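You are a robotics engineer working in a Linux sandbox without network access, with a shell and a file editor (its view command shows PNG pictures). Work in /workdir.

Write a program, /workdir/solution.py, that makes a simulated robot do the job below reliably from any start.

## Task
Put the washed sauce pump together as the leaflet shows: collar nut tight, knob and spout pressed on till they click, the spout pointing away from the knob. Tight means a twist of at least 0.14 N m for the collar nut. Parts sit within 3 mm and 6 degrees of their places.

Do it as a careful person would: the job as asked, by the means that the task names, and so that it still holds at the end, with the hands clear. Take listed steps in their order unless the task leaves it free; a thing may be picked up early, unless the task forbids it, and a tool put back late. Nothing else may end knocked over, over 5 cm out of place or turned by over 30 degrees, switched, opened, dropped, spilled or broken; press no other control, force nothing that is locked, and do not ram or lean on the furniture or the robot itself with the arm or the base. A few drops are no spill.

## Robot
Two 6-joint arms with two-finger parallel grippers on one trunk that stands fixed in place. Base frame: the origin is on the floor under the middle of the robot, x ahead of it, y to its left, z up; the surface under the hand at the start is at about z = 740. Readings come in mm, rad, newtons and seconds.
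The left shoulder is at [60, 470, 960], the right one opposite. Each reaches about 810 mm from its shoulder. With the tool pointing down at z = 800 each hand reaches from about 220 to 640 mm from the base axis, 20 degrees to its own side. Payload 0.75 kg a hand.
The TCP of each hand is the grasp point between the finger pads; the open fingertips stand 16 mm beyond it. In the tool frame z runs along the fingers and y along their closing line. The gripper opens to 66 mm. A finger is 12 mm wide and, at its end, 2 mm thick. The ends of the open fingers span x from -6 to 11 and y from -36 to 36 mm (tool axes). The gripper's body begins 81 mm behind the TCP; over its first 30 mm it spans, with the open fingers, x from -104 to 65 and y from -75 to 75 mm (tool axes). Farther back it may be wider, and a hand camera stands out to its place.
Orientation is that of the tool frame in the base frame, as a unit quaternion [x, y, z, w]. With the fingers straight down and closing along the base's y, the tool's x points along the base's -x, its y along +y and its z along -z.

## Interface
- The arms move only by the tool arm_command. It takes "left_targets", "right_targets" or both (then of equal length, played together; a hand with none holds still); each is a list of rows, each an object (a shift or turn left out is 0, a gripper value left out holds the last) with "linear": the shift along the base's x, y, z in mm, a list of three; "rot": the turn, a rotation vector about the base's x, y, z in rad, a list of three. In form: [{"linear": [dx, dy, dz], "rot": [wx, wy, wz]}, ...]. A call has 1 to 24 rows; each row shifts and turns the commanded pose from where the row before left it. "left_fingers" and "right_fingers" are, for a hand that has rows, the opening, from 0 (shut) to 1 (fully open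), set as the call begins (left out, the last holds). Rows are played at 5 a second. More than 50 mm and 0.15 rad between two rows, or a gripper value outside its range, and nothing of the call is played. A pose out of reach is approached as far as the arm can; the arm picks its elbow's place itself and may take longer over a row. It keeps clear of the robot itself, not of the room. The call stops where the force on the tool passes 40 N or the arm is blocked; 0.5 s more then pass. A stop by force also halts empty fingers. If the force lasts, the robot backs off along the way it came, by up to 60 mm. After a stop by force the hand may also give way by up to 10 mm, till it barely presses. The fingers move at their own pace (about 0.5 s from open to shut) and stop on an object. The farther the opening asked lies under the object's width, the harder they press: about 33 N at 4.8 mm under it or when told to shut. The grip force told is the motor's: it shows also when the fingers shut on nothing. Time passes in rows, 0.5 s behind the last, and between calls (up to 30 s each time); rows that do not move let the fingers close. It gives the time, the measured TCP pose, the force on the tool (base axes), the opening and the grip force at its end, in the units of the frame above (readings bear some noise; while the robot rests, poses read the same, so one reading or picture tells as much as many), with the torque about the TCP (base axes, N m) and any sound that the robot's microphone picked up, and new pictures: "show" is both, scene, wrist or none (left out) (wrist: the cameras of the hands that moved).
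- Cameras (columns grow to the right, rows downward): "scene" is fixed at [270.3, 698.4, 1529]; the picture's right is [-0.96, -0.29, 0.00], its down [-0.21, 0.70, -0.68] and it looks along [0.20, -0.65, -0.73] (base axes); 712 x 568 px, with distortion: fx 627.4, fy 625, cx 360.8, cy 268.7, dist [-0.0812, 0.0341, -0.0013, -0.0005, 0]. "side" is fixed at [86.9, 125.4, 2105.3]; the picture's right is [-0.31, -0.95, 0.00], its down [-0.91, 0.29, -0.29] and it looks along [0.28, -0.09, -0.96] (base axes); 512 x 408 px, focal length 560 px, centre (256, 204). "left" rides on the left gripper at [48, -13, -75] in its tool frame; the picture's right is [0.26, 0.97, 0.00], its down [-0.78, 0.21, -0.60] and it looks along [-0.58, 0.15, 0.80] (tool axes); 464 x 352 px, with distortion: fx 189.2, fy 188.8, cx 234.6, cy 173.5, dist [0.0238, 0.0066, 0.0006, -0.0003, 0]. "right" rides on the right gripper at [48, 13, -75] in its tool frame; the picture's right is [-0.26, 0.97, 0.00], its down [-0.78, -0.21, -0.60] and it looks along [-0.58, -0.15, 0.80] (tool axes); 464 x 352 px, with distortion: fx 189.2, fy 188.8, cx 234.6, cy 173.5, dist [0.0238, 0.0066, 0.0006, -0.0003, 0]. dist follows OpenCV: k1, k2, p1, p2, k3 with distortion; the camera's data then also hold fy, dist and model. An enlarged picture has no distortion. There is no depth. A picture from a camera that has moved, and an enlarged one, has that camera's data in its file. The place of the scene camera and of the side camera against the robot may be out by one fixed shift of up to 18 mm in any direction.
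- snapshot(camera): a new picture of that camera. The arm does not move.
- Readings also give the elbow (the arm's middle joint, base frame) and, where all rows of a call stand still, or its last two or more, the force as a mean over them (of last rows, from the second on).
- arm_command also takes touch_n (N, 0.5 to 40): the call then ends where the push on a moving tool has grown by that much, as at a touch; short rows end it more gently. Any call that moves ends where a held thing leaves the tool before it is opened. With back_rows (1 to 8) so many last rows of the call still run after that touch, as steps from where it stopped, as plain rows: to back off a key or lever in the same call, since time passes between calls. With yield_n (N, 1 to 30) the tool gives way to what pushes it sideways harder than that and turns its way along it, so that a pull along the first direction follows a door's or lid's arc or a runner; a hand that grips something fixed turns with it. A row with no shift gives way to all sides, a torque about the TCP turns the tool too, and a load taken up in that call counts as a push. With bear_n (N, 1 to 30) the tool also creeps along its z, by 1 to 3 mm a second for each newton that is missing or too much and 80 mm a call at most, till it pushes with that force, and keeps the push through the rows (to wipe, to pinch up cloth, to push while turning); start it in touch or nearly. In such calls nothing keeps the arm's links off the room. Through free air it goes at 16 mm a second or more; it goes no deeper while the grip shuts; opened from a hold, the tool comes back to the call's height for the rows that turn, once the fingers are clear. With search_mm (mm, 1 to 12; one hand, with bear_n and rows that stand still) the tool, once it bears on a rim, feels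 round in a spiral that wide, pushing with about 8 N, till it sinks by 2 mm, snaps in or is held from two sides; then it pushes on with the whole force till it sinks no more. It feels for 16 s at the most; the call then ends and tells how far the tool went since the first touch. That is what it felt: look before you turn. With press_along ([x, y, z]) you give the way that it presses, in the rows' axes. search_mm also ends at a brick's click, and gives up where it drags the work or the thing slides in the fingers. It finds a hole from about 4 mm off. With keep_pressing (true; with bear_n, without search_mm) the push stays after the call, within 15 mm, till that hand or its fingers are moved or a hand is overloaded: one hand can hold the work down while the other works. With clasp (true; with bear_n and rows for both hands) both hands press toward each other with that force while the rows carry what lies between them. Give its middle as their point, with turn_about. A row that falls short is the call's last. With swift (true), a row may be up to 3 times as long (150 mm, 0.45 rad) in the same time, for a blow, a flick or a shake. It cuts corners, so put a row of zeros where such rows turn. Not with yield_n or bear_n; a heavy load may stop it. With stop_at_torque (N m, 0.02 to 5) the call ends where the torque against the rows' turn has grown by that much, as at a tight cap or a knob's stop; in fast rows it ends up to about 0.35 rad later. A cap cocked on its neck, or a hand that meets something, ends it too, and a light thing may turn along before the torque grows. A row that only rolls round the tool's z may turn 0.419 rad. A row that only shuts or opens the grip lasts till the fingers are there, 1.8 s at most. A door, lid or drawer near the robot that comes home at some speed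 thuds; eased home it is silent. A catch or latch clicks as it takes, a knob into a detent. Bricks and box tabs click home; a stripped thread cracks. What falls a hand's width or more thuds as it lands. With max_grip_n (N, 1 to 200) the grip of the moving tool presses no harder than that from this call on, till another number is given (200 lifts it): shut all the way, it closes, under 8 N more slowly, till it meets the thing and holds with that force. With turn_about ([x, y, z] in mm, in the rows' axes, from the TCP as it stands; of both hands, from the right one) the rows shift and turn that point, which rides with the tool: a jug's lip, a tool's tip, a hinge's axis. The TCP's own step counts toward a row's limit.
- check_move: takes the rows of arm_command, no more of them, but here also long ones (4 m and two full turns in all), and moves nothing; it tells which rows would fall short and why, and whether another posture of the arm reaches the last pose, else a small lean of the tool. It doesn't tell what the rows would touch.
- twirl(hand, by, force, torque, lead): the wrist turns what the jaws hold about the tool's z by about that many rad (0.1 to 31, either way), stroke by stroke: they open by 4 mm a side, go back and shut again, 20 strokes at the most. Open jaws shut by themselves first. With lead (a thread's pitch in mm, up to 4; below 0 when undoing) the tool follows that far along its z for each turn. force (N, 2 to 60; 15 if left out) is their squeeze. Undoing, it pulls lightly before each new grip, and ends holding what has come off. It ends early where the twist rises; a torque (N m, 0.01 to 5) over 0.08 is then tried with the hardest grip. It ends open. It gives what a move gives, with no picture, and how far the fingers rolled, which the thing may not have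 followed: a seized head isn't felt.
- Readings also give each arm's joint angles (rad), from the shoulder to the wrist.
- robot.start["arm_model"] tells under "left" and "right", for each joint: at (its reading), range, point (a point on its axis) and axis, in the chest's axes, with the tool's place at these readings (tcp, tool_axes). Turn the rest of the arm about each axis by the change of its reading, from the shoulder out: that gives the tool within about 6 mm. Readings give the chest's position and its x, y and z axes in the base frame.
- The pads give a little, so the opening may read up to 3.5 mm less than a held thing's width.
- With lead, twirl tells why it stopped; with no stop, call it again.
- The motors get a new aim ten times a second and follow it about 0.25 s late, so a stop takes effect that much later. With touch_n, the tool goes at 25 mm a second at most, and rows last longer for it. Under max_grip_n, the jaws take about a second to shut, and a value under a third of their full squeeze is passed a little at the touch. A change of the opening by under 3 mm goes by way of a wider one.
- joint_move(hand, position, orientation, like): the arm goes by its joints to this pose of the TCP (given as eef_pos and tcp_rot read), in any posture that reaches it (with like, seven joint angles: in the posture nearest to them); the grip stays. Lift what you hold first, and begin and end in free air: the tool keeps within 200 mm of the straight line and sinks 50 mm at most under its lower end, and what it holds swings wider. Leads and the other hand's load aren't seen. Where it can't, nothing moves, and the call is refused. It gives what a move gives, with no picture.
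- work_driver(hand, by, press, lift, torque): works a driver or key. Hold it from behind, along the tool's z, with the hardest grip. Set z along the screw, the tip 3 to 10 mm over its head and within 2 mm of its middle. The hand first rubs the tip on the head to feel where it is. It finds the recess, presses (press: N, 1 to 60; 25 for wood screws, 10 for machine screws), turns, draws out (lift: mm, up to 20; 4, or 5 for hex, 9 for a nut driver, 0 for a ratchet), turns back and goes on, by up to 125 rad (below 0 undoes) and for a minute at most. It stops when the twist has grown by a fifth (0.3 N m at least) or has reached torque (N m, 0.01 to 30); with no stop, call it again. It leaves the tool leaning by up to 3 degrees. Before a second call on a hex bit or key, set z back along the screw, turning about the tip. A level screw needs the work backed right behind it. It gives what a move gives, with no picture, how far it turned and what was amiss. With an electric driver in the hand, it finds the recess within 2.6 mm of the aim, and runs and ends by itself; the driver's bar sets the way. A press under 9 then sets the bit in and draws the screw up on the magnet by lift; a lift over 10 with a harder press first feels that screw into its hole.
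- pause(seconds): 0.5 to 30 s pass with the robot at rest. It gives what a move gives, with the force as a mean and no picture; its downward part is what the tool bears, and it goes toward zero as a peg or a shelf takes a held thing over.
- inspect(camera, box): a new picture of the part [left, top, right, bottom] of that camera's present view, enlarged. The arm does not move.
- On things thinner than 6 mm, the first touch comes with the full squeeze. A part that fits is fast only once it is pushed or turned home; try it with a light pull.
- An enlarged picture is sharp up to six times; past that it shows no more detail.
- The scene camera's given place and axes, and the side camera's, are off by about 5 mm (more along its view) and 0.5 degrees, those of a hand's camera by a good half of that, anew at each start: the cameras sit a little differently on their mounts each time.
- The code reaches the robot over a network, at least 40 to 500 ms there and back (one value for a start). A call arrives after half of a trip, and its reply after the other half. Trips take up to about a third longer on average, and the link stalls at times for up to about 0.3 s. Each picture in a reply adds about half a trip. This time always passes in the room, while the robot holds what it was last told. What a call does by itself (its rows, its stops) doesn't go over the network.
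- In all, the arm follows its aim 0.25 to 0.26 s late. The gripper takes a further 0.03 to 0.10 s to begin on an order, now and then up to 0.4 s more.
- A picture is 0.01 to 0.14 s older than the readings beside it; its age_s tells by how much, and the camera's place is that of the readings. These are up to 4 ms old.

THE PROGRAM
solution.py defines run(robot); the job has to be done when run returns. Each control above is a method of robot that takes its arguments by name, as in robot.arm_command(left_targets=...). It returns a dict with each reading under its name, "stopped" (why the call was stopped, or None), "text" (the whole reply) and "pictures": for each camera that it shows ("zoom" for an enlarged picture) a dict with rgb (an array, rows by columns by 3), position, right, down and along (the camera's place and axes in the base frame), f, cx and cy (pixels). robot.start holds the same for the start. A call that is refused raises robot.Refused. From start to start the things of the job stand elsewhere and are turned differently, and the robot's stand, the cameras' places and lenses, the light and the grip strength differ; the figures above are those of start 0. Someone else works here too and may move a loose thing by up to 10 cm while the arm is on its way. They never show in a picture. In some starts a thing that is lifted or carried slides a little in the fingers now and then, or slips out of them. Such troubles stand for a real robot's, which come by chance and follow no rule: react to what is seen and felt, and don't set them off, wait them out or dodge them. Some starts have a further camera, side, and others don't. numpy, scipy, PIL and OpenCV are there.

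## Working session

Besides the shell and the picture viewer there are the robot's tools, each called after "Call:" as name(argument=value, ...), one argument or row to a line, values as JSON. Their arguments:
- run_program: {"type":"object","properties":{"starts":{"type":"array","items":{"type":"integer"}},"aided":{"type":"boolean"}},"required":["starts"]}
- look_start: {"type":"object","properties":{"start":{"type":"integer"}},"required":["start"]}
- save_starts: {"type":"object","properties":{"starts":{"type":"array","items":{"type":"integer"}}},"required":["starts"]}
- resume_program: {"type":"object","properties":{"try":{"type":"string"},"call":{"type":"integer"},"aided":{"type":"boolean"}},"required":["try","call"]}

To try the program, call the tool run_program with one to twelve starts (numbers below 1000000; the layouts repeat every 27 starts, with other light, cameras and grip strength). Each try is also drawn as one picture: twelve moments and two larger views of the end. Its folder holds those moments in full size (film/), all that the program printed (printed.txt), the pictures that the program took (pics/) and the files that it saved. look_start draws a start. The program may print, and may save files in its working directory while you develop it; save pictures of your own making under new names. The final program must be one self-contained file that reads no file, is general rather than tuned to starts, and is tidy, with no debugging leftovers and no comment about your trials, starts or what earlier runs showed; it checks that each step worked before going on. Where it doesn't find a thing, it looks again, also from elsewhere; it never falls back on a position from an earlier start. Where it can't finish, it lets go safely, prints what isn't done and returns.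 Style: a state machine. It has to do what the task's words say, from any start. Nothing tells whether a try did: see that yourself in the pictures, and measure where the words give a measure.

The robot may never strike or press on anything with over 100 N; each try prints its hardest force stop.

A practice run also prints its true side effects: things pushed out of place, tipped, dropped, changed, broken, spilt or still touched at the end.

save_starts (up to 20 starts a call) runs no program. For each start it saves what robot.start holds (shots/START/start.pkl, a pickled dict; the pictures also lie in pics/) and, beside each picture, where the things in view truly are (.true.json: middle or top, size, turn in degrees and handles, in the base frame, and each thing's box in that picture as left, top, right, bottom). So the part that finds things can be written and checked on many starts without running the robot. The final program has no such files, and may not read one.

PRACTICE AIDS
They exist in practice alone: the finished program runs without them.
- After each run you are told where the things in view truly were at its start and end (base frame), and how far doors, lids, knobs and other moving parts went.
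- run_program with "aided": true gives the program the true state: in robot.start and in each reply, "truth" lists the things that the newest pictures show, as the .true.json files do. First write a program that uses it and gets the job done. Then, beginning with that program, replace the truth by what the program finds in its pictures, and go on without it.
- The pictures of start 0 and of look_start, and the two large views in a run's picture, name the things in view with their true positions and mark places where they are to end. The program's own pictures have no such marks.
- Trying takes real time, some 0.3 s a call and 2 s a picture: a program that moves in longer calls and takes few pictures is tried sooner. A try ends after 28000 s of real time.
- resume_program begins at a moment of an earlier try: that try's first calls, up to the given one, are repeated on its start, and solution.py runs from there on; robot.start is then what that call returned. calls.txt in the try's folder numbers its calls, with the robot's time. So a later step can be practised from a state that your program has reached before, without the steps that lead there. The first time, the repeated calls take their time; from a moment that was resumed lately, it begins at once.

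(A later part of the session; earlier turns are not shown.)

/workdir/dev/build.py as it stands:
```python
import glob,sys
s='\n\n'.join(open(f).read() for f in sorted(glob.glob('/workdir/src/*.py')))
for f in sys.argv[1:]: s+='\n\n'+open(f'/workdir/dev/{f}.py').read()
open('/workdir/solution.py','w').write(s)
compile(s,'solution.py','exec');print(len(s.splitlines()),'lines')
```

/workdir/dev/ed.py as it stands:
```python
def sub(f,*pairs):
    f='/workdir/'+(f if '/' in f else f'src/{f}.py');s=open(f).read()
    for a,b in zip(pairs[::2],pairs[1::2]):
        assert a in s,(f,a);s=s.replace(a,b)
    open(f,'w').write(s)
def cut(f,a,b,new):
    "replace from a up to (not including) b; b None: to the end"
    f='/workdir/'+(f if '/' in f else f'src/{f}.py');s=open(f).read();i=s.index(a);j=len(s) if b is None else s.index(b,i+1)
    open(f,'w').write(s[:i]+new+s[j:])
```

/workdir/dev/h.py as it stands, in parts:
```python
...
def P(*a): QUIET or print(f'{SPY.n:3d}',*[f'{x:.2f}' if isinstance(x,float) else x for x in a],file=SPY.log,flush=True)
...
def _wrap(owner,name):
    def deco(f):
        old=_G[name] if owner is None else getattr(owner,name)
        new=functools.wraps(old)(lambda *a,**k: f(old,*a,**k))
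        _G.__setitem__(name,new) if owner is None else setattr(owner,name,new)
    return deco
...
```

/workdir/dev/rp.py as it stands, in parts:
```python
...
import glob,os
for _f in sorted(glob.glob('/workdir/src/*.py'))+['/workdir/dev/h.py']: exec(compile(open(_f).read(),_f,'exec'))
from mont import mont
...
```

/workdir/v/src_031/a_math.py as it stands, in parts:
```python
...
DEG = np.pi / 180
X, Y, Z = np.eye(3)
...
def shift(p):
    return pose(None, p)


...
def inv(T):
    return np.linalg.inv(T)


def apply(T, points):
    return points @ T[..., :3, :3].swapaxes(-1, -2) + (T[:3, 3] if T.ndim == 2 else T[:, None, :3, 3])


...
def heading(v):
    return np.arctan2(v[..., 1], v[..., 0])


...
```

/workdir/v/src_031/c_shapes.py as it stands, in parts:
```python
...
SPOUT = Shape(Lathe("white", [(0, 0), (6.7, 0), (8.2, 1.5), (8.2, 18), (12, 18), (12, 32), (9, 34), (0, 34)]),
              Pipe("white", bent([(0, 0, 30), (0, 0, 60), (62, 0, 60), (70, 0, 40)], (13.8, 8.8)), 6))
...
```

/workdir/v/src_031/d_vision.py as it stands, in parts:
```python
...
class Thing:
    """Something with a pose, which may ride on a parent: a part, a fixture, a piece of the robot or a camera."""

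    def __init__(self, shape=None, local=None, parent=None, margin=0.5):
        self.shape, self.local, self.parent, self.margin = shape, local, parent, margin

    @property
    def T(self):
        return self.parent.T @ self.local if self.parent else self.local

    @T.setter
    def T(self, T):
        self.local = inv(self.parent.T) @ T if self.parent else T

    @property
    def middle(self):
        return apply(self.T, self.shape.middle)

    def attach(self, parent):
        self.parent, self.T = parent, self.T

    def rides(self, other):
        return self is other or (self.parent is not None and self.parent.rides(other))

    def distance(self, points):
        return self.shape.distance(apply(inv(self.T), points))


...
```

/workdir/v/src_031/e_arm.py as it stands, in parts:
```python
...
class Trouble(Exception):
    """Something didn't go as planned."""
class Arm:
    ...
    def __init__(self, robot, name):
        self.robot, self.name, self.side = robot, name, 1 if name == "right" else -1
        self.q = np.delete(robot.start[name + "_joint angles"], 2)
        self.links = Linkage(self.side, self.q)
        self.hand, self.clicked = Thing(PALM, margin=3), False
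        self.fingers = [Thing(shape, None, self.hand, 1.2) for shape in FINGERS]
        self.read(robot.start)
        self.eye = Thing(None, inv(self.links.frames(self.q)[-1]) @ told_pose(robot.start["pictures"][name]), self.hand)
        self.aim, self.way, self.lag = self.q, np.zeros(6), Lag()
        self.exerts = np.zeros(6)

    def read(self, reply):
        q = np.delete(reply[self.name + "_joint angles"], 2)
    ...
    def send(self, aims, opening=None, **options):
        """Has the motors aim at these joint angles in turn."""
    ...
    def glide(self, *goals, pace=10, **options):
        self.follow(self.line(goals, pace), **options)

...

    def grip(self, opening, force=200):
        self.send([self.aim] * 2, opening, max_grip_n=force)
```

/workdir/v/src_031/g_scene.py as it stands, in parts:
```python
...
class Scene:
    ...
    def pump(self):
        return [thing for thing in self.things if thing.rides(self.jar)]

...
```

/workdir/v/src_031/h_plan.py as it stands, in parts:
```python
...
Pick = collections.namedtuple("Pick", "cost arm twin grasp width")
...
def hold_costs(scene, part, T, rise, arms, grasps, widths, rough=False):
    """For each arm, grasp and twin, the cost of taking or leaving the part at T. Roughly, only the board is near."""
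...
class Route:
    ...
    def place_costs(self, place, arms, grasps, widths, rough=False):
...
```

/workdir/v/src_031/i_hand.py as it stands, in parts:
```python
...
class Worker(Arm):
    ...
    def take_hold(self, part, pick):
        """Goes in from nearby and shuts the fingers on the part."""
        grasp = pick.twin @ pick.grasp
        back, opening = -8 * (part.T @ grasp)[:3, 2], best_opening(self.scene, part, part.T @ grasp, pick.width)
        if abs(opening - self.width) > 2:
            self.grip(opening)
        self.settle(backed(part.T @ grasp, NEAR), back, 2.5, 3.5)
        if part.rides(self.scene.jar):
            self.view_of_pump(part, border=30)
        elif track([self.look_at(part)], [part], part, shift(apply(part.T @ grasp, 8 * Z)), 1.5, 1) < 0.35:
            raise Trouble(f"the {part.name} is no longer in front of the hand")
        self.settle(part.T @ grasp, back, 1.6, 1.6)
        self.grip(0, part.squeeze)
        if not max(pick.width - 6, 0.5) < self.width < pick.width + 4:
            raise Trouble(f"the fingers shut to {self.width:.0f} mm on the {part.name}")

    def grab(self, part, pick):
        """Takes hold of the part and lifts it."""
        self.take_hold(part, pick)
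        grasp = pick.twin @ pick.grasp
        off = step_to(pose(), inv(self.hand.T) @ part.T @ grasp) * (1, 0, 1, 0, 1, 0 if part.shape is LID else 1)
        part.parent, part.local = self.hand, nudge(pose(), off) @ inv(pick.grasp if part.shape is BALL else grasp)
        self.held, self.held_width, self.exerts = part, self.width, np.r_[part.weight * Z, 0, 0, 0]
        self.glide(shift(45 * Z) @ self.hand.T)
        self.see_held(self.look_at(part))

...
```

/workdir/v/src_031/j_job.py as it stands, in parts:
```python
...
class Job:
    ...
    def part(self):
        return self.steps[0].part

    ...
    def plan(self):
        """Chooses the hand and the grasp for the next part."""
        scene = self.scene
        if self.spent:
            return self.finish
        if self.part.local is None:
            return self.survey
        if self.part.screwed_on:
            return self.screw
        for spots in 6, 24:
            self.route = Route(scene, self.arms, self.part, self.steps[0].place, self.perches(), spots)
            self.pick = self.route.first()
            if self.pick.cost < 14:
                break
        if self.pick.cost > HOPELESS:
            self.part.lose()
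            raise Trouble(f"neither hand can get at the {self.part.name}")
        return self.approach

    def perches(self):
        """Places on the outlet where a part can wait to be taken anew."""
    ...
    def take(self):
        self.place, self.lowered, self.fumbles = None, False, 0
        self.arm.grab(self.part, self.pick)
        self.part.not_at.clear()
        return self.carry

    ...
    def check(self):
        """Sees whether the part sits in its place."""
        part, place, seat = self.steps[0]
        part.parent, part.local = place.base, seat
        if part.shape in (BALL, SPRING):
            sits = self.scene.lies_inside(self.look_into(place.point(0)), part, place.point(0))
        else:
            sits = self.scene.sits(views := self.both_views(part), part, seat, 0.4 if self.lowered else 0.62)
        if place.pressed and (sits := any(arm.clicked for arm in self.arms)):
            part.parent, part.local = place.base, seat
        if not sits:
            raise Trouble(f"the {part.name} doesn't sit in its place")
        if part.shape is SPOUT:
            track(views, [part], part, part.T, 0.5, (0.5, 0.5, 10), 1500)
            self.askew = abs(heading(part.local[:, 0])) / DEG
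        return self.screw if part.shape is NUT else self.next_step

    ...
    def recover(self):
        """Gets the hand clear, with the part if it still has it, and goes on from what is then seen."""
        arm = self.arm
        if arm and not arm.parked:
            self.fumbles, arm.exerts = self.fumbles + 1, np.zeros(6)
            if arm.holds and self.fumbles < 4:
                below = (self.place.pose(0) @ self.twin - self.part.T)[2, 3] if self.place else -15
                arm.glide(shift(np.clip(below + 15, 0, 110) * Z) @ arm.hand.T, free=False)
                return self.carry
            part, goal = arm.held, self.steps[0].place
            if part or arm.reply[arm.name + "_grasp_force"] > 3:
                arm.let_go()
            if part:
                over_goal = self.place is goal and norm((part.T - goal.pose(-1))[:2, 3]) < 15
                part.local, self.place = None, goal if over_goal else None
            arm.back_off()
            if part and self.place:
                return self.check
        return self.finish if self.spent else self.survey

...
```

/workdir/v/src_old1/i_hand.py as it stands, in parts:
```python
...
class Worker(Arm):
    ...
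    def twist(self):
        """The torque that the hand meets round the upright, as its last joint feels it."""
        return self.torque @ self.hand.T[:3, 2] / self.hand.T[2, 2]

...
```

View /workdir/v/a.png

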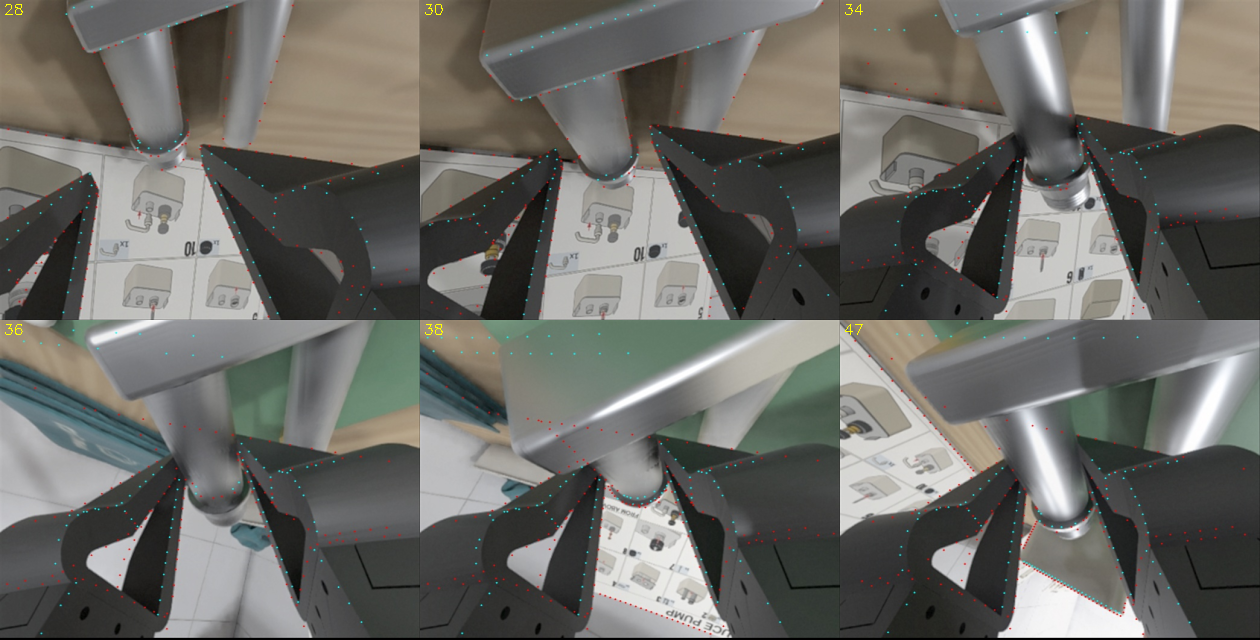

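```bash
cd /workdir && cat > /tmp/e2.py <<'EOF'
exec(open('/workdir/dev/ed.py').read())
sub('i_hand',
'''        """Goes in from nearby and shuts the fingers on the part."""
        grasp = pick.twin @ pick.grasp
''','''        """Goes in from nearby and shuts the fingers on the part; gently on the pipe of a spout that might latch."""
        grasp, gently = pick.twin @ pick.grasp, part.shape is SPOUT and part.parent and pick.width < 20
''',
'        self.grip(0, part.squeeze)\n','        self.grip(0, 9 if gently else part.squeeze)\n',
'''    def grab(self, part, pick):
        """Takes hold of the part and lifts it."""
        self.take_hold(part, pick)
        grasp = pick.twin @ pick.grasp
''','''    def lift(self, part, pick):
        """Lifts the part that the fingers have shut on. A gentle grip is made firm on the way up."""
        grasp, start = pick.twin @ pick.grasp, self.hand.T
''',
'''        self.glide(shift(45 * Z) @ self.hand.T)
''','''        if self.squeeze < part.squeeze:
            self.glide(shift(11 * Z) @ start)
        self.glide(shift(45 * Z) @ start, max_grip_n=part.squeeze)
''')
sub('e_arm','        self.exerts = np.zeros(6)\n\n    def read','        self.exerts, self.squeeze = np.zeros(6), 200\n\n    def read',
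'''    def grip(self, opening, force=200):
        self.send([self.aim] * 2, opening, max_grip_n=force)''','''    def grip(self, opening, squeeze=200):
        self.squeeze = squeeze
        self.send([self.aim] * 2, opening, max_grip_n=squeeze)''')
sub('j_job',
'''    @property
    def spent(self):''','''    @property
    def latched(self):
        """Whether the part has clicked home. To pull at it then would lift the whole pump."""
        return self.steps[0].place.pressed and any(arm.clicked for arm in self.arms)

    @property
    def spent(self):''',
'''        if self.part.local is None:
            return self.survey
''','''        if self.latched:
            return self.check
        if self.part.local is None:
            return self.survey
''',
'''        self.place, self.lowered, self.fumbles = None, False, 0
        self.arm.grab(self.part, self.pick)
''','''        self.arm.take_hold(self.part, self.pick)
        if self.latched:
            raise Trouble(f"the {self.part.name} has latched where it was only to wait")
        self.place, self.lowered, self.fumbles = None, False, 0
        self.arm.lift(self.part, self.pick)
''',
'''        part, place, seat = self.steps[0]
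        part.parent, part.local = place.base, seat
''','''        part, place, seat = self.steps[0]
        if self.latched and self.place:
            seat = seat @ self.place.turned
        part.parent, part.local = place.base, seat
''',
'(sits := any(arm.clicked for arm in self.arms))','(sits := self.latched)',
'if arm.holds and self.fumbles < 4:','if arm.holds and self.fumbles < 4 and not self.latched:')
EOF
python3 /tmp/e2.py; grep -n "grab\|def grip\|take_hold\|force=" dev/h.py src/*.py; cat dev/h.py | sed -n 60,210p
```

```text
src/e_arm.py:219:    def grip(self, opening, squeeze=200):
src/i_hand.py:180:    def take_hold(self, part, pick):
src/j_job.py:119:        arm.take_hold(handle, pick)
src/j_job.py:178:        self.arm.take_hold(self.part, self.pick)
def _(old,A,v): T=A.eye.local;old(A,v);P('   fingers',support([v],A.fingers),st(T,A.eye.local))
@_wrap(Scene,'fit_loose')
def _(old,S,views,p,T,*a):
    r=old(S,views,p,T,*a)
    return r
@_wrap(Scene,'fit_closely')
def _(old,S,v,p):
    global QUIET
    T=p.T;q=QUIET;QUIET=True
    try: r=old(S,v,p)
    finally: QUIET=q
    P('   close',p.name,r,int(explained([v],p)),st(T,p.T));return r
@_wrap(Scene,'find_tumbled')
def _(old,S,v,p,s):
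    global QUIET
    q=QUIET;QUIET=True
    try: r=old(S,v,p,s)
    finally: QUIET=q
    P('   tumbled',p.name,float(s),float(r),r and p.middle.round(),r and angle(p.T[:3,2],Z)/DEG);return r
@_wrap(Scene,'find')
def _(old,S,views,p,*a,**k): 
    m=p.middle if p.local is not None else 0*X;r=old(S,views,p,*a,**k)
    if not r or norm(m-p.middle)>6: P('   find',p.name,r,r and p.middle.round())
    return r
@_wrap(Arm,'settle')
def _(old,A,goal,*a,**k): n=SPY.n;old(A,goal,*a,**k);P('   settle',SPY.n-n,step_to(A.hand.T,goal)[:3])
@_wrap(Arm,'grip')
def _(old,A,*a,**k): T=A.hand.T;old(A,*a,**k);P('   grip',A.width,A.reply[A.name+'_grasp_force'],step_to(T,A.hand.T)[:3],'F',A.force)
@_wrap(Worker,'lower')
def _(old,A,place,twin):
    try: old(A,place,twin)
    except Trouble:
        if A.mate.post: A.mate.look_at(A.held,border=25)
        raise
    finally: P('   lower',(A.held.T-place.pose(-1)@twin)[2,3],'F',A.force)
@_wrap(Worker,'gauge')
def _(old,A,t,p,d):
    global QUIET
    rel=lambda: np.r_[A.held.middle-apply(t.T,p),rotvec(A.held.T@inv(R)@J@inv(A.scene.jar.T))/DEG];R,J=A.held.T,A.scene.jar.T;a=rel();QUIET=True
    try: old(A,t,p,d)
    finally: QUIET=False
    V=[v for n,v in SPY.views[-2:]];d=rel()-a;P('   gauge',*['%d'%(100*support([v],x)) for x in([A.held],A.scene.pump) for v in V],d[:3],d[3:],'miss',st(A.held.T@inv(SPY.job.twin),SPY.job.place.pose(-2)))
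QUIET=False
@_wrap(Arm,'glide')
def _(old,A,*g,**k):
    old(A,*g,**k)
    if len(g)>10 and k.get('pace')==6: P('   stir',step_to(g[-1],A.hand.T)[:3],'F',A.force)
@_wrap(Job,'is_tight')
def _(old,J,axis):
    r=old(J,axis);T={t['name'].split()[-1]:t for t in SPY.truth}
    if J.twists[-1]-np.median(J.twists)>.07: P('   twist',J.turned/2/np.pi,J.twists[-1],np.median(J.twists),step_to(axis,J.nut_axis())[5]/DEG,J.scene.nut.local[2,3])
    return r
@_wrap(Arm,'follow')
def _(old,A,*a,**k):
    old(A,*a,**k)
    if A.exerts[2]<-3.5: P('   push',A.exerts[2],A.hand.T[:3,3],A.force)
@_wrap(Scene,'lies_inside')
def _(old,S,v,p,m): P('   inside',float(v.colour_at("red", m + grid(*[np.arange(-8, 8.1,.5)] * 2, [0])).mean()),support([v],[S.body]));return old(S,v,p,m)
@_wrap(Route,'next_place')
def _(old,R,*a,**k):
    r=old(R,*a,**k)
    if r[0] is not R.goal: P('   RELAY',r[0].point(-1).round())
    return r
@_wrap(Scene,'review')
def _(old,*a):
    import fcntl,ctypes
    with open('/tmp/survey%d.lock'%(os.getpid()*7919%1009%3),'w') as f:
        try: r=old(*a);P('   review',len(a[1]),*['%d/%.1f'%(100*x,y) for x,y in r.values()]);return r
        finally: SPY.flush();[v.cache.clear() for v in a[1]];ctypes.CDLL('libc.so.6').malloc_trim(0)
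DROPS={}
@_wrap(Arm,'send')
def _(old,A,aims,opening=None,**k):
    p=A.held
    if p and opening is None and DROPS.get(p.name):
        DROPS[p.name]-=1
        if not DROPS[p.name]:
            old(A,aims[:max(1,int(len(aims)*(.4+.6*(SPY.n*.37%1))))],**k);w=A.width;DROPS[p.name]=0
            old(A,[A.aim]*2,w+12);old(A,[A.aim]*5,0);P('INJECTED DROP',p.name,p.middle.round(),A.width)
            if A.width<w-2: raise Trouble('the held thing left the tool')
    return old(A,aims,opening,**k)
def true_part(job):
    n=job.part.name.split()[-1]
    P('   true',*[f"{np.array(t['centre']).astype(int)} t{t['tilt']} y{t['yaw']:.0f}" for t in SPY.truth if t['name'].endswith(n)],'mine',job.part.middle.round() if job.part.local is not None else None)
def true_stack():
    tr=SPY.truth;tr=tr if isinstance(tr,list) else []
    j=[t for t in tr if t['name']=='sauce jar']
    if j: P('   TRUE',j[0]['centre'],j[0]['yaw'],*[f"| {t['name'].split()[-1]} {(np.array(t['centre'][:2])-j[0]['centre'][:2]).astype(int)} z{t['foot_top_z'][0]:.0f} t{t['tilt']} y{t['yaw']:.0f}" for t in tr if t is not j[0] and 'board' not in t['name'] and abs(np.array(t['centre'][:2])-j[0]['centre'][:2]).max()<75 and t['foot_top_z'][0]>753])
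def drive(job,cfg):
    SPY.job=job;t0=time.time();k=0
    try:
        while job.state:
            k+=1;name=job.state.__name__;part=job.steps[0].part.name if job.steps else ''
            if name!='search': _Pk(open(f'{SPY.out}/ck/{SPY.n:03d}_{name}.pkl','wb')).dump(job)
            P(name.upper(),part,job.arm.name if job.arm else '','t=%.0f real=%.0f cpu=%.0f mem=%d'%(SPY.t,time.time()-t0,time.process_time(),__import__('resource').getrusage(0).ru_maxrss/1024))
            if re.match(cfg.get('stop','^$'),f'{name} {part}') or k>cfg.get('states',400): break
            nt=len(job.troubles);job.advance()
            if len(job.troubles)>nt:
                e=job.troubles[-1];P('TROUBLE',str(e) if isinstance(e,Trouble) else 'BUG '+''.join(traceback.format_exception(e))[-900:]);job.troubles[-1]=str(e)
                if job.steps: true_part(job)
                if not isinstance(e,Trouble) and not cfg.get('bugs'): print('BUG');break
                if nt+1>=cfg.get('troubles',99): print('TROUBLES',part);break
            SPY.flush()
            if name in('plan','approach') and job.pick: P('   pick',job.pick.cost,job.pick.arm.name,job.pick.width)
            if name.startswith('check') or name=='search' and job.tugs: true_stack()
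            if name=='check' and part=='spout': P('   ASKEW',job.askew)
            if name=='tug': P('   TUG',job.tugs[-1][2],job.arm.force)
            if name=='plan' and job.steps: true_part(job)
        if cfg.get('then'): exec(open('/workdir/dev/'+cfg['then']).read(),dict(_G,job=job))
    except Exception: P(traceback.format_exc()[-900:]);print('FAILED')
    SPY.flush()
def run(robot):
    cfg=json.load(open('/workdir/dev/cfg.json'));cv2.setNumThreads(1)
    if cfg.get('resume'):
        f=cfg['resume'];job=_load(f,Spy(robot,int(os.path.basename(f).split('_')[0])))
        if cfg.get('patch'): exec(cfg['patch'],dict(_G,job=job))
    else:
        S=dict(robot.start)
        if int(sum(S['left_eef_pos'])*10)%100<100*cfg.get('noside',0): S['pictures']={k:v for k,v in S['pictures'].items() if k!='side'}
        pickle.dump(S,open('start.pkl','wb'));spy=Spy(robot);spy.start=S;job=Job(spy);P('CAMERAS',*S['pictures'])
        rng=np.random.default_rng(int(sum(S['right_eef_pos'])*10))
        DROPS.update({p.name:int(rng.integers(1,5)) for p in make_parts()[1:] if rng.random()<cfg.get('drops',0)/(1+3*(p.name=='ball')+(p.name=='ring'))});P('DROPS',DROPS)
    drive(job,cfg)
```

```bash
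cd /workdir && cp dev/h.py dev/h_base.py && python3 - <<'EOF'
s=open('/workdir/dev/h.py').read()
s=s.replace("def true_part(job):",'''LOOP=[7]
@_wrap(Route,'first')
def _(old,R,*a):
    p=R.part;r=old(R,*a)
    if p.shape is SPOUT and p.parent and LOOP[0]>=0:
        c=hold_costs(R.scene,p,p.T,45,R.arms,p.grasps,p.widths)[...,0]+p.costs+1000*(p.widths!=12)+1000*(apply(p.grasps,10*Z[None])[:,0,0]<20)
        c+=5*(1+(p.T@p.grasps)[:,2,2])*(LOOP[0]%2);a,k=np.unravel_index(c.argmin(),c.shape);return Pick(min(c.min(),10),R.arms[a],p.twins[0],p.grasps[k],p.widths[k])
    return r
@_wrap(Route,'next_place')
def _(old,R,A,**k):
    if R.part.shape is SPOUT and LOOP[0]>0:
        LOOP[0]-=1;pl=min(SPY.job.perches(),key=lambda pl:R.place_costs(pl,[A],inv(R.part.local)[None],np.array([A.width])).min());P('   PERCH',heading(pl.turned[:,0])/DEG,A.reply[A.name+'_grasp_force']);return pl,R.part.twins[0]
    return old(R,A,**k)
@_wrap(Worker,'take_hold')
def _(old,A,p,k):
    old(A,p,k)
    if LOOP[0]==0:
        H=A.hand.T;A.exerts[2]=-9;A.glide(H,free=False);A.exerts[2]=0;A.glide(H,free=False)
@_wrap(Job,'search')
def search(old,J):
    J.steps=[s for s in J.steps if s.part.name in('pump body','lid','spout')];return old(J)
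def true_part(job):''')
open('/workdir/dev/h.py','w').write(s)
EOF
grep -n "def _wrap" -A8 dev/h.py; python3 dev/build.py h; cp dev/h_base.py dev/h.py
```

```text
46:def _wrap(owner,name):
47-    def deco(f):
48-        old=_G[name] if owner is None else getattr(owner,name)
49-        new=functools.wraps(old)(lambda *a,**k: f(old,*a,**k))
50-        _G.__setitem__(name,new) if owner is None else setattr(owner,name,new)
51-    return deco
52-for _n in('whole','close_up','mosaic'):
53-    @_wrap(Camera,_n)
54-    def _(old,*a,**k): v=old(*a,**k);SPY.views.append((SPY.n,v));return v
2642 lines
```

Call:
run_program(
  starts=[93,53,72,67],
  aided=true,
)

```text
start 93: the program ran to its end; ended at 868 s after 407 calls; force stops 0; side effects: none; picture: runs/032_start93/film.png
truly, at the start (base frame, mm): pump body middle [590.0, -204.0, 808.0], turned 140.0 degrees; jar lid middle [703.0, 270.0, 768.0], turned -124.0 degrees; valve ball middle [490.0, -42.0, 766.0], turned 90.0 degrees; valve ball middle [490.0, -95.0, 766.0], turned 90.0 degrees; pump spring middle [393.0, 117.0, 762.0], turned 115.0 degrees; pump plunger middle [364.0, -38.0, 747.0], turned 84.0 degrees; portion ring middle [452.0, -127.0, 758.0], turned 94.0 degrees; portion ring middle [527.0, -87.0, 758.0], turned -72.0 degrees; collar nut middle [532.0, 216.0, 766.0], turned -21.0 degrees; plunger knob middle [454.0, 253.0, 763.0], turned -111.0 degrees; pump spout middle [435.0, -191.0, 760.0], turned -48.0 degrees
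truly, at the end (base frame, mm): pump body middle [626.0, 51.0, 816.0], turned -90.0 degrees; jar lid middle [626.0, 50.0, 856.0], turned -90.0 degrees; valve ball middle [490.0, -42.0, 766.0], turned 90.0 degrees; valve ball middle [490.0, -95.0, 766.0], turned 90.0 degrees; pump spring middle [393.0, 117.0, 762.0], turned 115.0 degrees; pump plunger middle [364.0, -38.0, 747.0], turned 84.0 degrees; portion ring middle [452.0, -127.0, 758.0], turned 94.0 degrees; portion ring middle [527.0, -87.0, 758.0], turned -72.0 degrees; collar nut middle [532.0, 216.0, 766.0], turned -21.0 degrees; plunger knob middle [454.0, 253.0, 763.0], turned -111.0 degrees; pump spout middle [600.0, 1.0, 888.0], turned -145.0 degrees; red napkin middle [486.0, 506.0, 765.0], its own corners [[506.0, 493.0, 743.0], [413.0, 586.0, 743.0], [407.0, 543.0, 743.0], [482.0, 458.0, 743.0]], 24% lying open
Not done: the spout has latched, but points 55 degrees to one side.

start 53: the program ran to its end; ended at 846 s after 430 calls; force stops 0; side effects: none; picture: runs/032_start53/film.png
truly, at the start (base frame, mm): pump body middle [622.0, -219.0, 808.0], turned -64.0 degrees; jar lid middle [674.0, 286.0, 767.0], turned 157.0 degrees; valve ball middle [440.0, -42.0, 766.0], turned 90.0 degrees; valve ball middle [440.0, -95.0, 766.0], turned 90.0 degrees; pump spring middle [399.0, 108.0, 774.0], turned 153.0 degrees; pump plunger middle [489.0, 235.0, 799.0], turned -170.0 degrees; portion ring middle [546.0, 369.0, 752.0], turned 162.0 degrees; portion ring middle [365.0, 258.0, 746.0], turned 126.0 degrees; collar nut middle [368.0, -30.0, 760.0], turned 23.0 degrees; plunger knob middle [500.0, 330.0, 763.0], turned -179.0 degrees; pump spout middle [401.0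, -173.0, 762.0], turned 127.0 degrees; draining board middle [525.0, 50.0, 757.0], turned -90.0 degrees; sauce jar middle [575.0, 50.0, 799.0], turned -90.0 degrees
truly, at the end (base frame, mm): pump body middle [575.0, 51.0, 816.0], turned -90.0 degrees; jar lid middle [575.0, 50.0, 856.0], turned -89.0 degrees; valve ball middle [440.0, -42.0, 766.0], turned 90.0 degrees; valve ball middle [440.0, -95.0, 766.0], turned 90.0 degrees; pump spring middle [399.0, 108.0, 774.0], turned 153.0 degrees; pump plunger middle [489.0, 235.0, 799.0], turned -170.0 degrees; portion ring middle [546.0, 369.0, 752.0], turned 161.0 degrees; portion ring middle [365.0, 258.0, 746.0], turned 126.0 degrees; collar nut middle [367.0, -30.0, 760.0], turned 22.0 degrees; plunger knob middle [500.0, 330.0, 763.0], turned -179.0 degrees; pump spout middle [543.0, 19.0, 888.0], turned -179.0 degrees
Not done: the spout has latched, but points 89 degrees to one side.

start 72: the program ran to its end; ended at 780 s after 352 calls; force stops 0; side effects: none; picture: runs/032_start72/film.png
truly, at the start (base frame, mm): pump body middle [476.0, -316.0, 808.0], turned 35.0 degrees; jar lid middle [585.0, 155.0, 768.0], turned -90.0 degrees; valve ball middle [440.0, -142.0, 766.0], turned 90.0 degrees; valve ball middle [440.0, -195.0, 766.0], turned 90.0 degrees; pump spring middle [347.0, 226.0, 762.0], turned -169.0 degrees; pump plunger middle [663.0, 182.0, 799.0], turned 99.0 degrees; portion ring middle [387.0, 51.0, 758.0], turned -116.0 degrees; portion ring middle [366.0, -59.0, 746.0], turned -177.0 degrees; collar nut middle [615.0, -191.0, 766.0], turned 50.0 degrees; plunger knob middle [370.0, 105.0, 754.0], turned 25.0 degrees; pump spout middle [377.0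, -370.0, 751.0], turned -28.0 degrees; sauce jar middle [575.0, -50.0, 799.0], turned -90.0 degrees; draining board middle [525.0, -50.0, 757.0], turned -90.0 degrees; folded teal t-shirt middle [528.0, -614.0, 769.0], turned -89.0 degrees; folded teal t-shirt middle [545.0, -609.0, 749.0], turned -91.0 degrees
truly, at the end (base frame, mm): pump body middle [575.0, -49.0, 816.0], turned -89.0 degrees; jar lid middle [576.0, -51.0, 856.0], turned -90.0 degrees; valve ball middle [440.0, -142.0, 766.0], turned 90.0 degrees; valve ball middle [440.0, -195.0, 766.0], turned 90.0 degrees; pump spring middle [347.0, 226.0, 762.0], turned -169.0 degrees; pump plunger middle [663.0, 182.0, 799.0], turned 99.0 degrees; portion ring middle [387.0, 51.0, 758.0], turned -116.0 degrees; portion ring middle [366.0, -59.0, 746.0], turned -177.0 degrees; collar nut middle [615.0, -191.0, 766.0], turned 50.0 degrees; plunger knob middle [370.0, 105.0, 754.0], turned 25.0 degrees; pump spout middle [549.0, -64.0, 888.0], turned 150.0 degrees; red napkin middle [436.0, 406.0, 765.0], its own corners [[456.0, 393.0, 743.0], [363.0, 486.0, 743.0], [357.0, 443.0, 743.0], [432.0, 358.0, 743.0]], 24% lying open
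Not done: the spout has latched, but points 121 degrees to one side.

start 67: the program ran to its end; ended at 1155 s after 503 calls; force stops 0; side effects: none; picture: runs/032_start67/film.png
truly, at the start (base frame, mm): pump body middle [607.0, -316.0, 808.0], turned -116.0 degrees; jar lid middle [555.0, 81.0, 768.0], turned -176.0 degrees; valve ball middle [390.0, -192.0, 766.0], turned 90.0 degrees; valve ball middle [390.0, -245.0, 766.0], turned 90.0 degrees; pump spring middle [309.0, 195.0, 751.0], turned -89.0 degrees; pump plunger middle [322.0, -42.0, 787.0], turned -174.0 degrees; portion ring middle [378.0, -1.0, 758.0], turned -60.0 degrees; portion ring middle [336.0, -97.0, 758.0], turned -50.0 degrees; collar nut middle [475.0, -242.0, 766.0], turned 79.0 degrees; plunger knob middle [430.0, 86.0, 763.0], turned -137.0 degrees; pump spout middle [297.0, -210.0, 750.0], turned 131.0 degrees; sauce jar middle [525.0, -100.0, 799.0], turned -90.0 degrees; draining board middle [475.0, -100.0, 757.0], turned -90.0 degrees; folded teal t-shirt middle [478.0, -664.0, 769.0], turned -89.0 degrees; folded teal t-shirt middle [495.0, -659.0, 749.0], turned -91.0 degrees; red napkin middle [386.0, 356.0, 765.0], its own corners [[406.0, 343.0, 743.0], [313.0, 436.0, 743.0], [307.0, 393.0, 743.0], [382.0, 308.0, 743.0]], 24% lying open
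truly, at the end (base frame, mm): pump body middle [524.0, -100.0, 816.0], turned -90.0 degrees; jar lid middle [524.0, -101.0, 856.0], turned -89.0 degrees; valve ball middle [390.0, -192.0, 766.0], turned 90.0 degrees; valve ball middle [390.0, -245.0, 766.0], turned 90.0 degrees; pump spring middle [309.0, 195.0, 751.0], turned -89.0 degrees; pump plunger middle [322.0, -42.0, 787.0], turned -174.0 degrees; portion ring middle [378.0, -1.0, 758.0], turned -60.0 degrees; portion ring middle [336.0, -97.0, 758.0], turned -50.0 degrees; collar nut middle [475.0, -242.0, 766.0], turned 79.0 degrees; plunger knob middle [430.0, 86.0, 763.0], turned -137.0 degrees; pump spout middle [492.0, -132.0, 888.0], turned -178.0 degrees; red napkin middle [386.0, 356.0, 765.0], its own corners [[406.0, 343.0, 743.0], [313.0, 436.0, 743.0], [307.0, 393.0, 743.0], [382.0, 308.0, 743.0]], 24% lying open
Not done: the spout has latched, but points 89 degrees to one side.
```

```bash
cd /workdir && for s in 93 53 72 67; do echo == $s; W=90 dev/lg 032_start$s | sed -n '/PLAN spout/,$p' | grep -E "PERCH|heard|TROUBLE|grip 1|push|stopped|FINISH|CHECK" | tr '\n' ';' | cut -c1-1500; echo; done
```

```text
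== 93
145 grip 10.40 33.10 [0.4 0.3 0.1] F [-6.5 -3. 3.];147 PERCH -60.00 32.80;175 grip 11.20 12.70 [2. -0.6 1.7] F [-6. 3.8 0.6];178 PERCH -60.00 28.90;205 grip 11.20 5.70 [1.5 -0.2 1.3] F [-3.3 2.5 2.3];208 PERCH -60.00 28.50;237 grip 11.20 6.80 [1.3 0.1 0.5] F [-2.6 2.4 2.2];240 PERCH -60.00 30.20;265 grip 10.80 13.30 [0.7 0.1 -0.3] F [-0.8 0.3 1.2];268 PERCH -60.00 29.10;295 grip 11.20 6.60 [0.2 -1.6 0.8] F [-10.4 8.7 0.5];298 PERCH -60.00 32.80;325 grip 11.20 7.60 [0.2 -1.1 -0.2] F [-6.8 6.1 1.1];328 PERCH -60.00 29.60;366 grip 11.20 6.80 [0.9 -0.6 0.7] F [-5.8 6.5 1.2];367 ! heard: snap;367 push -9.00 [588.9 23.2 922.9] [-3.9 4.1 10.5];368 TROUBLE the spout has latched where it was only to wait;394 CHECK spout right t=798;402 FINISH right t=845;

== 53
181 grip 10.80 25.80 [0.3 -0.5 -0.2] F [0.4 0.7 2.8];183 PERCH -90.00 26.50;215 grip 11.20 9.80 [0.6 -0.9 0.6] F [-5.3 5.6 0.8];218 PERCH -90.00 23.40;245 grip 11.20 10.00 [1.7 -1.7 -0.1] F [-3.8 3.9 0.8];248 PERCH -90.00 24.00;274 grip 11.20 9.50 [1.1 -1.1 0.8] F [-2.8 1.3 1.5];277 PERCH -90.00 22.30;310 grip 11.20 10.20 [1.8 -1.1 0.5] F [-1.4 1.5 1.];313 PERCH -90.00 25.40;336 grip 11.20 11.50 [1.3 -0.4 1.2] F [-3.2 2.8 0.3];339 PERCH -90.00 23.70;367 grip 11.20 8.90 [2.4 -0.4 1.2] F [-0.2 1.1 0.8];370 PERCH -90.00 23.00;393 grip 11.20 9.40 [1.4 -1.5 1.] F [-4.5 4.9 0.5];394 ! heard: snap;394 push -9.00 [552.5 19.4 921.3] [-0.5 -0.7 10.8];395 TROUBLE the spout has latched where it was only to wait;416 CHECK spout t=780;425 FINISH t=824;

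== 72
118 PERCH -90.00 27.10;142 grip 11.20 11.40 [1.9 -0.1 0.6] F [-4.2 -2.9 1.3];145 PERCH -90.00 24.50;177 grip 11.20 10.80 [0.8 0.5 0.9] F [-9.9 -9.1 -0.7];180 PERCH -90.00 24.50;206 grip 11.00 11.00 [0.7 1.5 -0.] F [-5.3 -4.2 0.4];209 PERCH -120.00 23.40;233 grip 11.20 10.70 [0.5 0.8 0.1] F [-5. -5.1 0.1];236 PERCH -120.00 24.80;260 grip 11.30 8.90 [1.9 1.7 1.2] F [-1.2 -0.1 1.4];263 PERCH -120.00 24.80;288 grip 11.20 11.00 [1.3 1.3 0.8] F [-5.3 -4.4 -1.1];291 PERCH -120.00 24.10;317 grip 11.20 9.80 [1.1 0.3 0.7] F [-5.4 -4.6 -0.2];318 ! heard: snap;318 push -9.00 [555.5 -63. 924.8] [-8. -6.4 11.7];319 TROUBLE the spout has latched where it was only to wait;340 CHECK spout t=718;348 FINISH t=759;

== 67
243 PERCH -90.00 20.30;271 grip 11.20 8.10 [0.7 -0.5 -2.4] F [0.1 0.1 2.];274 PERCH -90.00 21.00;301 grip 11.20 8.00 [0.1 -1.1 -1.8] F [-4.6 -2. 1.6];304 PERCH -90.00 20.90;336 grip 11.20 8.80 [-0.3 -0.7 -3.] F [-1.2 -1.4 1.7];339 PERCH -90.00 19.20;367 grip 11.20 8.40 [0.7 -1.1 -1.5] F [-1.7 -1.7 1.6];370 PERCH -90.00 19.30;402 grip 11.20 8.70 [0.7 -1.2 -1.6] F [-1.1 -0.4 2.4];405 PERCH -90.00 18.60;433 grip 11.20 7.50 [0.8 -1.5 -2.4] F [2.1 1.3 2.7];436 PERCH -90.00 18.70;465 grip 11.20 8.10 [0.4 -1.7 -4.2] F [-1.8 -1.7 1.3];466 ! heard: snap;466 push -9.00 [487.7 -123.4 921.2] [3. 3.4 13.4];467 TROUBLE the spout has latched where it was only to wait;491 CHECK spout right t=1080;499 FINISH right t=1132;
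```

```bash
cd /workdir && python3 dev/build.py && python3 -m pyflakes solution.py 2>&1 | head; python3 - <<'EOF'
import ast,re,collections
s=open('/workdir/solution.py').read();t=ast.parse(s)
names=collections.Counter(re.findall(r'[A-Za-z_]\w*',s))
for n in ast.walk(t):
    if isinstance(n,(ast.FunctionDef,ast.ClassDef)) and names[n.name]<2: print('unused',n.name)
    if isinstance(n,ast.Name) and isinstance(n.ctx,ast.Store) and names[n.id]<2: print('unused var',n.id)
    if isinstance(n,ast.Attribute) and isinstance(n.ctx,ast.Store) and names[n.attr]<2: print('unused attr',n.attr)
print(max(map(len,s.splitlines())), 'open(' in s, len(s.splitlines()))
EOF
head -40 solution.py; cp solution.py v/solution_033.py; cp -r src v/src_033
```

```text
2437 lines
python3.13: No module named pyflakes
unused run
129 False 2437
import collections
import contextlib
import copy
import functools
import itertools

import cv2
import numpy as np
from scipy.spatial import ConvexHull
from scipy.spatial.transform import Rotation

# ---------------------------------------------------------------- poses (mm, rad)

DEG = np.pi / 180
X, Y, Z = np.eye(3)


def norm(v):
    return np.sqrt(dot(v, v))


def unit(v):
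    v = np.asarray(v, float)
    return v / np.maximum(norm(v), 1e-12)[..., None]


def dot(a, b):
    return np.einsum("...i,...i", a, b)


def angle(a, b):
    return np.arccos(np.clip(dot(unit(a), unit(b)), -1, 1))


def ramp(value, zero, one):
    return np.clip((value - zero) / (one - zero), 0, 1)


def pose(R=None, p=(0, 0, 0)):
    T = np.eye(4)
```

```bash
cd /workdir && cat dev/build.py; sed -n 40,125p src/a_math.py; cat src/c_shapes.py
```

```text
import glob,sys
s='\n\n'.join(open(f).read() for f in sorted(glob.glob('/workdir/src/*.py')))
for f in sys.argv[1:]: s+='\n\n'+open(f'/workdir/dev/{f}.py').read()
open('/workdir/solution.py','w').write(s)
compile(s,'solution.py','exec');print(len(s.splitlines()),'lines')
    T = np.eye(4)
    T[:3, 3] = p
    if R is not None:
        T[:3, :3] = R
    return T


def shift(p):
    return pose(None, p)


def turn(w, about=(0, 0, 0)):
    """The motion that turns by the rotation vector w round a point."""
    R = cv2.Rodrigues(np.asarray(w, float))[0]
    return pose(R, about - R @ np.asarray(about, float))


def rotvec(T):
    return Rotation.from_matrix(T[..., :3, :3]).as_rotvec()


def inv(T):
    return np.linalg.inv(T)


def apply(T, points):
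    return points @ T[..., :3, :3].swapaxes(-1, -2) + (T[:3, 3] if T.ndim == 2 else T[:, None, :3, 3])


def nudge(T, step):
    """T shifted by step[:3] and turned round its own origin by step[3:]."""
    return shift(step[:3]) @ turn(step[3:], T[:3, 3]) @ T


def step_to(T, goal):
    return np.r_[goal[:3, 3] - T[:3, 3], rotvec(goal[:3, :3] @ T[:3, :3].T)]


def swing(a, b):
    """The smallest rotation vector that takes the direction a to b."""
    axis = np.cross(a, b)
    if norm(axis) < 1e-9:
        axis = np.cross(a, X if abs(unit(a)[0]) < 0.9 else Y)
    return unit(axis) * angle(a, b)


def spread(mm, degrees):
    """The information matrix of a pose that is known to so many mm and degrees."""
    return np.diag(np.r_[np.ones(3) * mm, np.ones(3) * degrees * DEG] ** -2.0)


def spread_at(T, frame, mm, degrees):
    """The same, with the mm and degrees taken along and round the axes of another frame."""
    A = np.kron(np.eye(2), frame[:3, :3].T)
    A[:3, 3:] = np.cross(frame[:3, 3] - T[:3, 3], frame[:3, :3].T)
    return A.T @ spread(mm, degrees) @ A


def about(axis, a):
    """Poses that turn by the angles a round the x, y or z axis (0, 1, 2)."""
    T = np.tile(np.eye(4), np.shape(a) + (1, 1))
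    i, j = (axis + 1) % 3, (axis + 2) % 3
    T[..., i, i] = T[..., j, j] = np.cos(a)
    T[..., j, i], T[..., i, j] = np.sin(a), -np.sin(a)
    return T


def round_z(n, degrees=360):
    return about(2, np.arange(n) * degrees * DEG / n)


def heading(v):
    return np.arctan2(v[..., 1], v[..., 0])


def grid(*axes):
    return np.stack(np.meshgrid(*axes, indexing="ij"), -1).reshape(-1, len(axes)).astype(float)


def thinned(rows, most):
    """At most so many of the rows, picked evenly but not at a steady stride."""
    return rows if len(rows) <= most else rows[np.sort((np.arange(most) * 0.618034 % 1 * len(rows)).astype(int))]
# ---------------------------------------------------------------- what the pump, its board and the hands look like

TABLE, BOARD_TOP = 740.0, 752.0
BARREL_X, OUTLET_X, MOUTH = -25.0, 30.0, 112.0
NUT_HOME, THREAD = 90.5, 3.0
JAR_FLOOR, JAR_RIM, LID_SKIRT = 8.0, 95.0, 7.0


def jar_guide(side, across, width, length):
    section = (0, JAR_FLOOR), (0, 12), (3.8, 21.7), (7.5, 19.5), (7.4, JAR_FLOOR)
    return Hull("cream", [((side * (width + u), v)[::-1 if across else 1]) + (z,)
                          for v in (-length, length) for u, z in section])


def finger_sides(z):
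    """The inner and the outer face of a finger, from the side of the opening."""
    return 0.1 + 0.1 * (16 - z), min(2.4 + 0.47 * (16 - z), 25)


def finger_shape(side):
    plates = ([(8, 16), (-1.5, 16), (20.5, -40), (9.5, -40)],
              [(5, 15), (-1.5, 16), (-21, -38), (-26, -52), (-17.5, -56), (-11, -38)],
              [(19.5, -40), (9.5, -40)] + arc((19.7, -51.5), 8.3, 50, -70, 5),
              [(-27, -54), (-20, -62), (-19, -78), (18, -78), (18, -58)])
    return Shape(*[Hull("black", [(x, side * y, z) for x, z in plate for y in finger_sides(z)], 2) for plate in plates])


def finger_balls():
    """Balls (x, y, z, radius) that fill one finger."""
    balls = []
    for z in 15, 12, 8, 3, -3, -10, -18, -28, -40, -52, -66:
        inner, outer = finger_sides(z)
        r, back, front = (outer - inner) / 2, max(-1.5 - 0.361 * (16 - z), -27), 8 + 0.26 * (16 - z)
        balls += [(x, inner + r, z, r) for x in np.linspace(back + r, front - r, 3)]
    return np.array(balls)


BOARD = Shape(Lathe("green", slab(2.5, -12, 0, 1.2), core=(137.2, 307), pitch=6),
              Lathe("green", tube(8.5, 14, 0, 22), (-85, -200, 0)), Lathe("green", tube(13.4, 17, 0, 7), (-85, 160, 0)),
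              Lathe("green", slab(7.3, -1, 11.7, 1), (-85, 218, 0)),
              *[Lathe("green", tube(4, 6.3, 0, 9), (-85, y, 0)) for y in (-92, -145)])
LEAFLET = Shape(Hull("white", [(x + t, y, z) for x, z in ((0, 0), (134, 265)) for t in (0, 1.5) for y in (-210, 210)], 12))
JAR = Shape(Lathe("cream", [(0, 0), (9.1, 0), (14, 4.9), (14, 93.5), (12.7, JAR_RIM), (9.8, JAR_RIM), (8.5, 93.5),
                            (8.5, JAR_FLOOR), (0, JAR_FLOOR)], core=(61, 36)),
            *[jar_guide(side, *size) for side in (-1, 1) for size in ((True, 19, 44), (False, 44, 19))])
BODY = Shape(Lathe("steel", slab(2, 0, 15, 1), core=(40.7, 16)),
             Lathe("steel", [(13.9, 15), (16, 15), (16, 84), (19.5, 84), (19.5, 87), (16, 87), (16, 110.5),
                             (14.5, MOUTH), (13.9, MOUTH)], (BARREL_X, 0, 0)),
             Lathe("steel", [(9.4, 15), (11.5, 15), (11.5, 110.5), (10, MOUTH), (9.4, MOUTH)], (OUTLET_X, 0, 0)))
LID = Shape(Lathe("steel", [(0, LID_SKIRT), (14.4, LID_SKIRT), (14.4, 10), (0, 10)], core=(61.6, 36.6)),
            *[box("steel", (x - 1.5, -17.3, 10), (x + 1.5, 17.3, 31.5)) for x in (-74, 74)],
            *[box("steel", (x - 1, -28, 0), (x + 1, 28, LID_SKIRT)) for x in (-65, 65)],
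            *[box("steel", (-51.5, y - 1, 0), (51.5, y + 1, LID_SKIRT)) for y in (-39.5, 39.5)],
            holes=tuple(Lathe("steel", [(0, LID_SKIRT), (r, LID_SKIRT), (r, 10), (0, 10)], (x, 0, 0))
                        for x, r in ((BARREL_X, 17), (OUTLET_X, 12.5))))
BALL = Shape(Lathe("red", [(0, -7)] + arc((0, 0), 7, -80, 80, 17) + [(0, 7)]))
SPRING = Shape(Coil("steel", 10.85, 1.03, (0, 1, 9, 10), (1, 3.2, 41.8, 44)),
               envelope=Shape(Lathe("steel", slab(11.8, 0, 45, 0.8))))
PLUNGER = Shape(Lathe("white", slab(12.4, 0, 13.8, 1.3)),
                Lathe("steel", [(0, 13.8), (5, 13.8), (5, 81.2), (3.8, 82), (3.8, 92.2), (2.4, 94), (0, 94)]))
NUT = Shape(Lathe("black", [(17, 0), (21, 0), (22.3, 1.4), (22.3, 25), (20.5, 27.8), (5.9, 27.8), (5.9, 24), (17, 24)]))
RING = Shape(Lathe("yellow", [(5.5, 1), (6.5, 0), (10.5, 0), (10.9, 0.4)] + tube(5.5, 10.9, 0, 12, 0.4, 1)[2:], pitch=2))
KNOB = Shape(Lathe("black", [(0, 12), (4, 12), (4, 1), (5, 0), (12, 0), (18, 5), (18, 18.2), (15, 22), (0, 22)]))
SPOUT = Shape(Lathe("white", [(0, 0), (6.7, 0), (8.2, 1.5), (8.2, 18), (12, 18), (12, 32), (9, 34), (0, 34)]),
              Pipe("white", bent([(0, 0, 30), (0, 0, 60), (62, 0, 60), (70, 0, 40)], (13.8, 8.8)), 6))
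FINGERS = finger_shape(1), finger_shape(-1)
PALM = Shape(box("black", (-39, -76, -103), (26, 76, -78), 30), box("black", (-45, -32, -215), (32, 32, -103), 30),
             box("black", (-114, -26, -132), (-43, 26, -88), 30), box("black", (26, -28, -100), (65, 28, -68), 30))
LIMBS = (Shape(box("black", (-35, -38, -110), (85, 38, 330), 60)), Shape(box("black", (-30, -35, -26), (325, 35, 26), 60)),
         PALM, *FINGERS)
TRUNK = box("black", (-300, -700, 0), (182, 700, 836), 900)
FINGER_BALLS = finger_balls()
PALM_BALLS = np.array([(x, y, -91, 14) for x in (-8, 5) for y in np.linspace(-64, 64, 7)]
                      + [(x, y, -91, 14) for x in (-26, 14) for y in (-20, 20)]
                      + [(x, y, z, 17) for x, z in ((-98, -104), (-76, -115)) for y in (-11, 11)]
                      + [(-52, 0, -118, 14), (-26, 0, -115, 20), (34, 0, -92, 13), (52, -14, -81, 14), (52, 14, -81, 14)]
                      + [(0, 0, z, 33) for z in (-135, -165, -200)])
```

```bash
cd /workdir && python3 - <<'EOF'
s=open('/workdir/src/a_math.py').read()
s='''"""Puts the sauce pump together in the leaflet's order.

Things are found by fitting the outlines of their shapes to the pictures; the same fits tell where the hands truly are.
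One hand takes each part, sets it down and takes it anew if need be, and lines it up while the other hand watches.
Each step is checked by sight, by its click or by its twist. The state machine is the class Job, at the end.
"""
'''+s
open('/workdir/src/a_math.py','w').write(s)
EOF
python3 dev/build.py; cp solution.py v/solution_033.py; rm -r v/src_033; cp -r src v/src_033; head -8 solution.py
```

```text
2443 lines
"""Puts the sauce pump together in the leaflet's order.

Things are found by fitting the outlines of their shapes to the pictures; the same fits tell where the hands truly are.
One hand takes each part, sets it down and takes it anew if need be, and lines it up while the other hand watches.
Each step is checked by sight, by its click or by its twist. The state machine is the class Job, at the end.
"""
import collections
import contextlib
```

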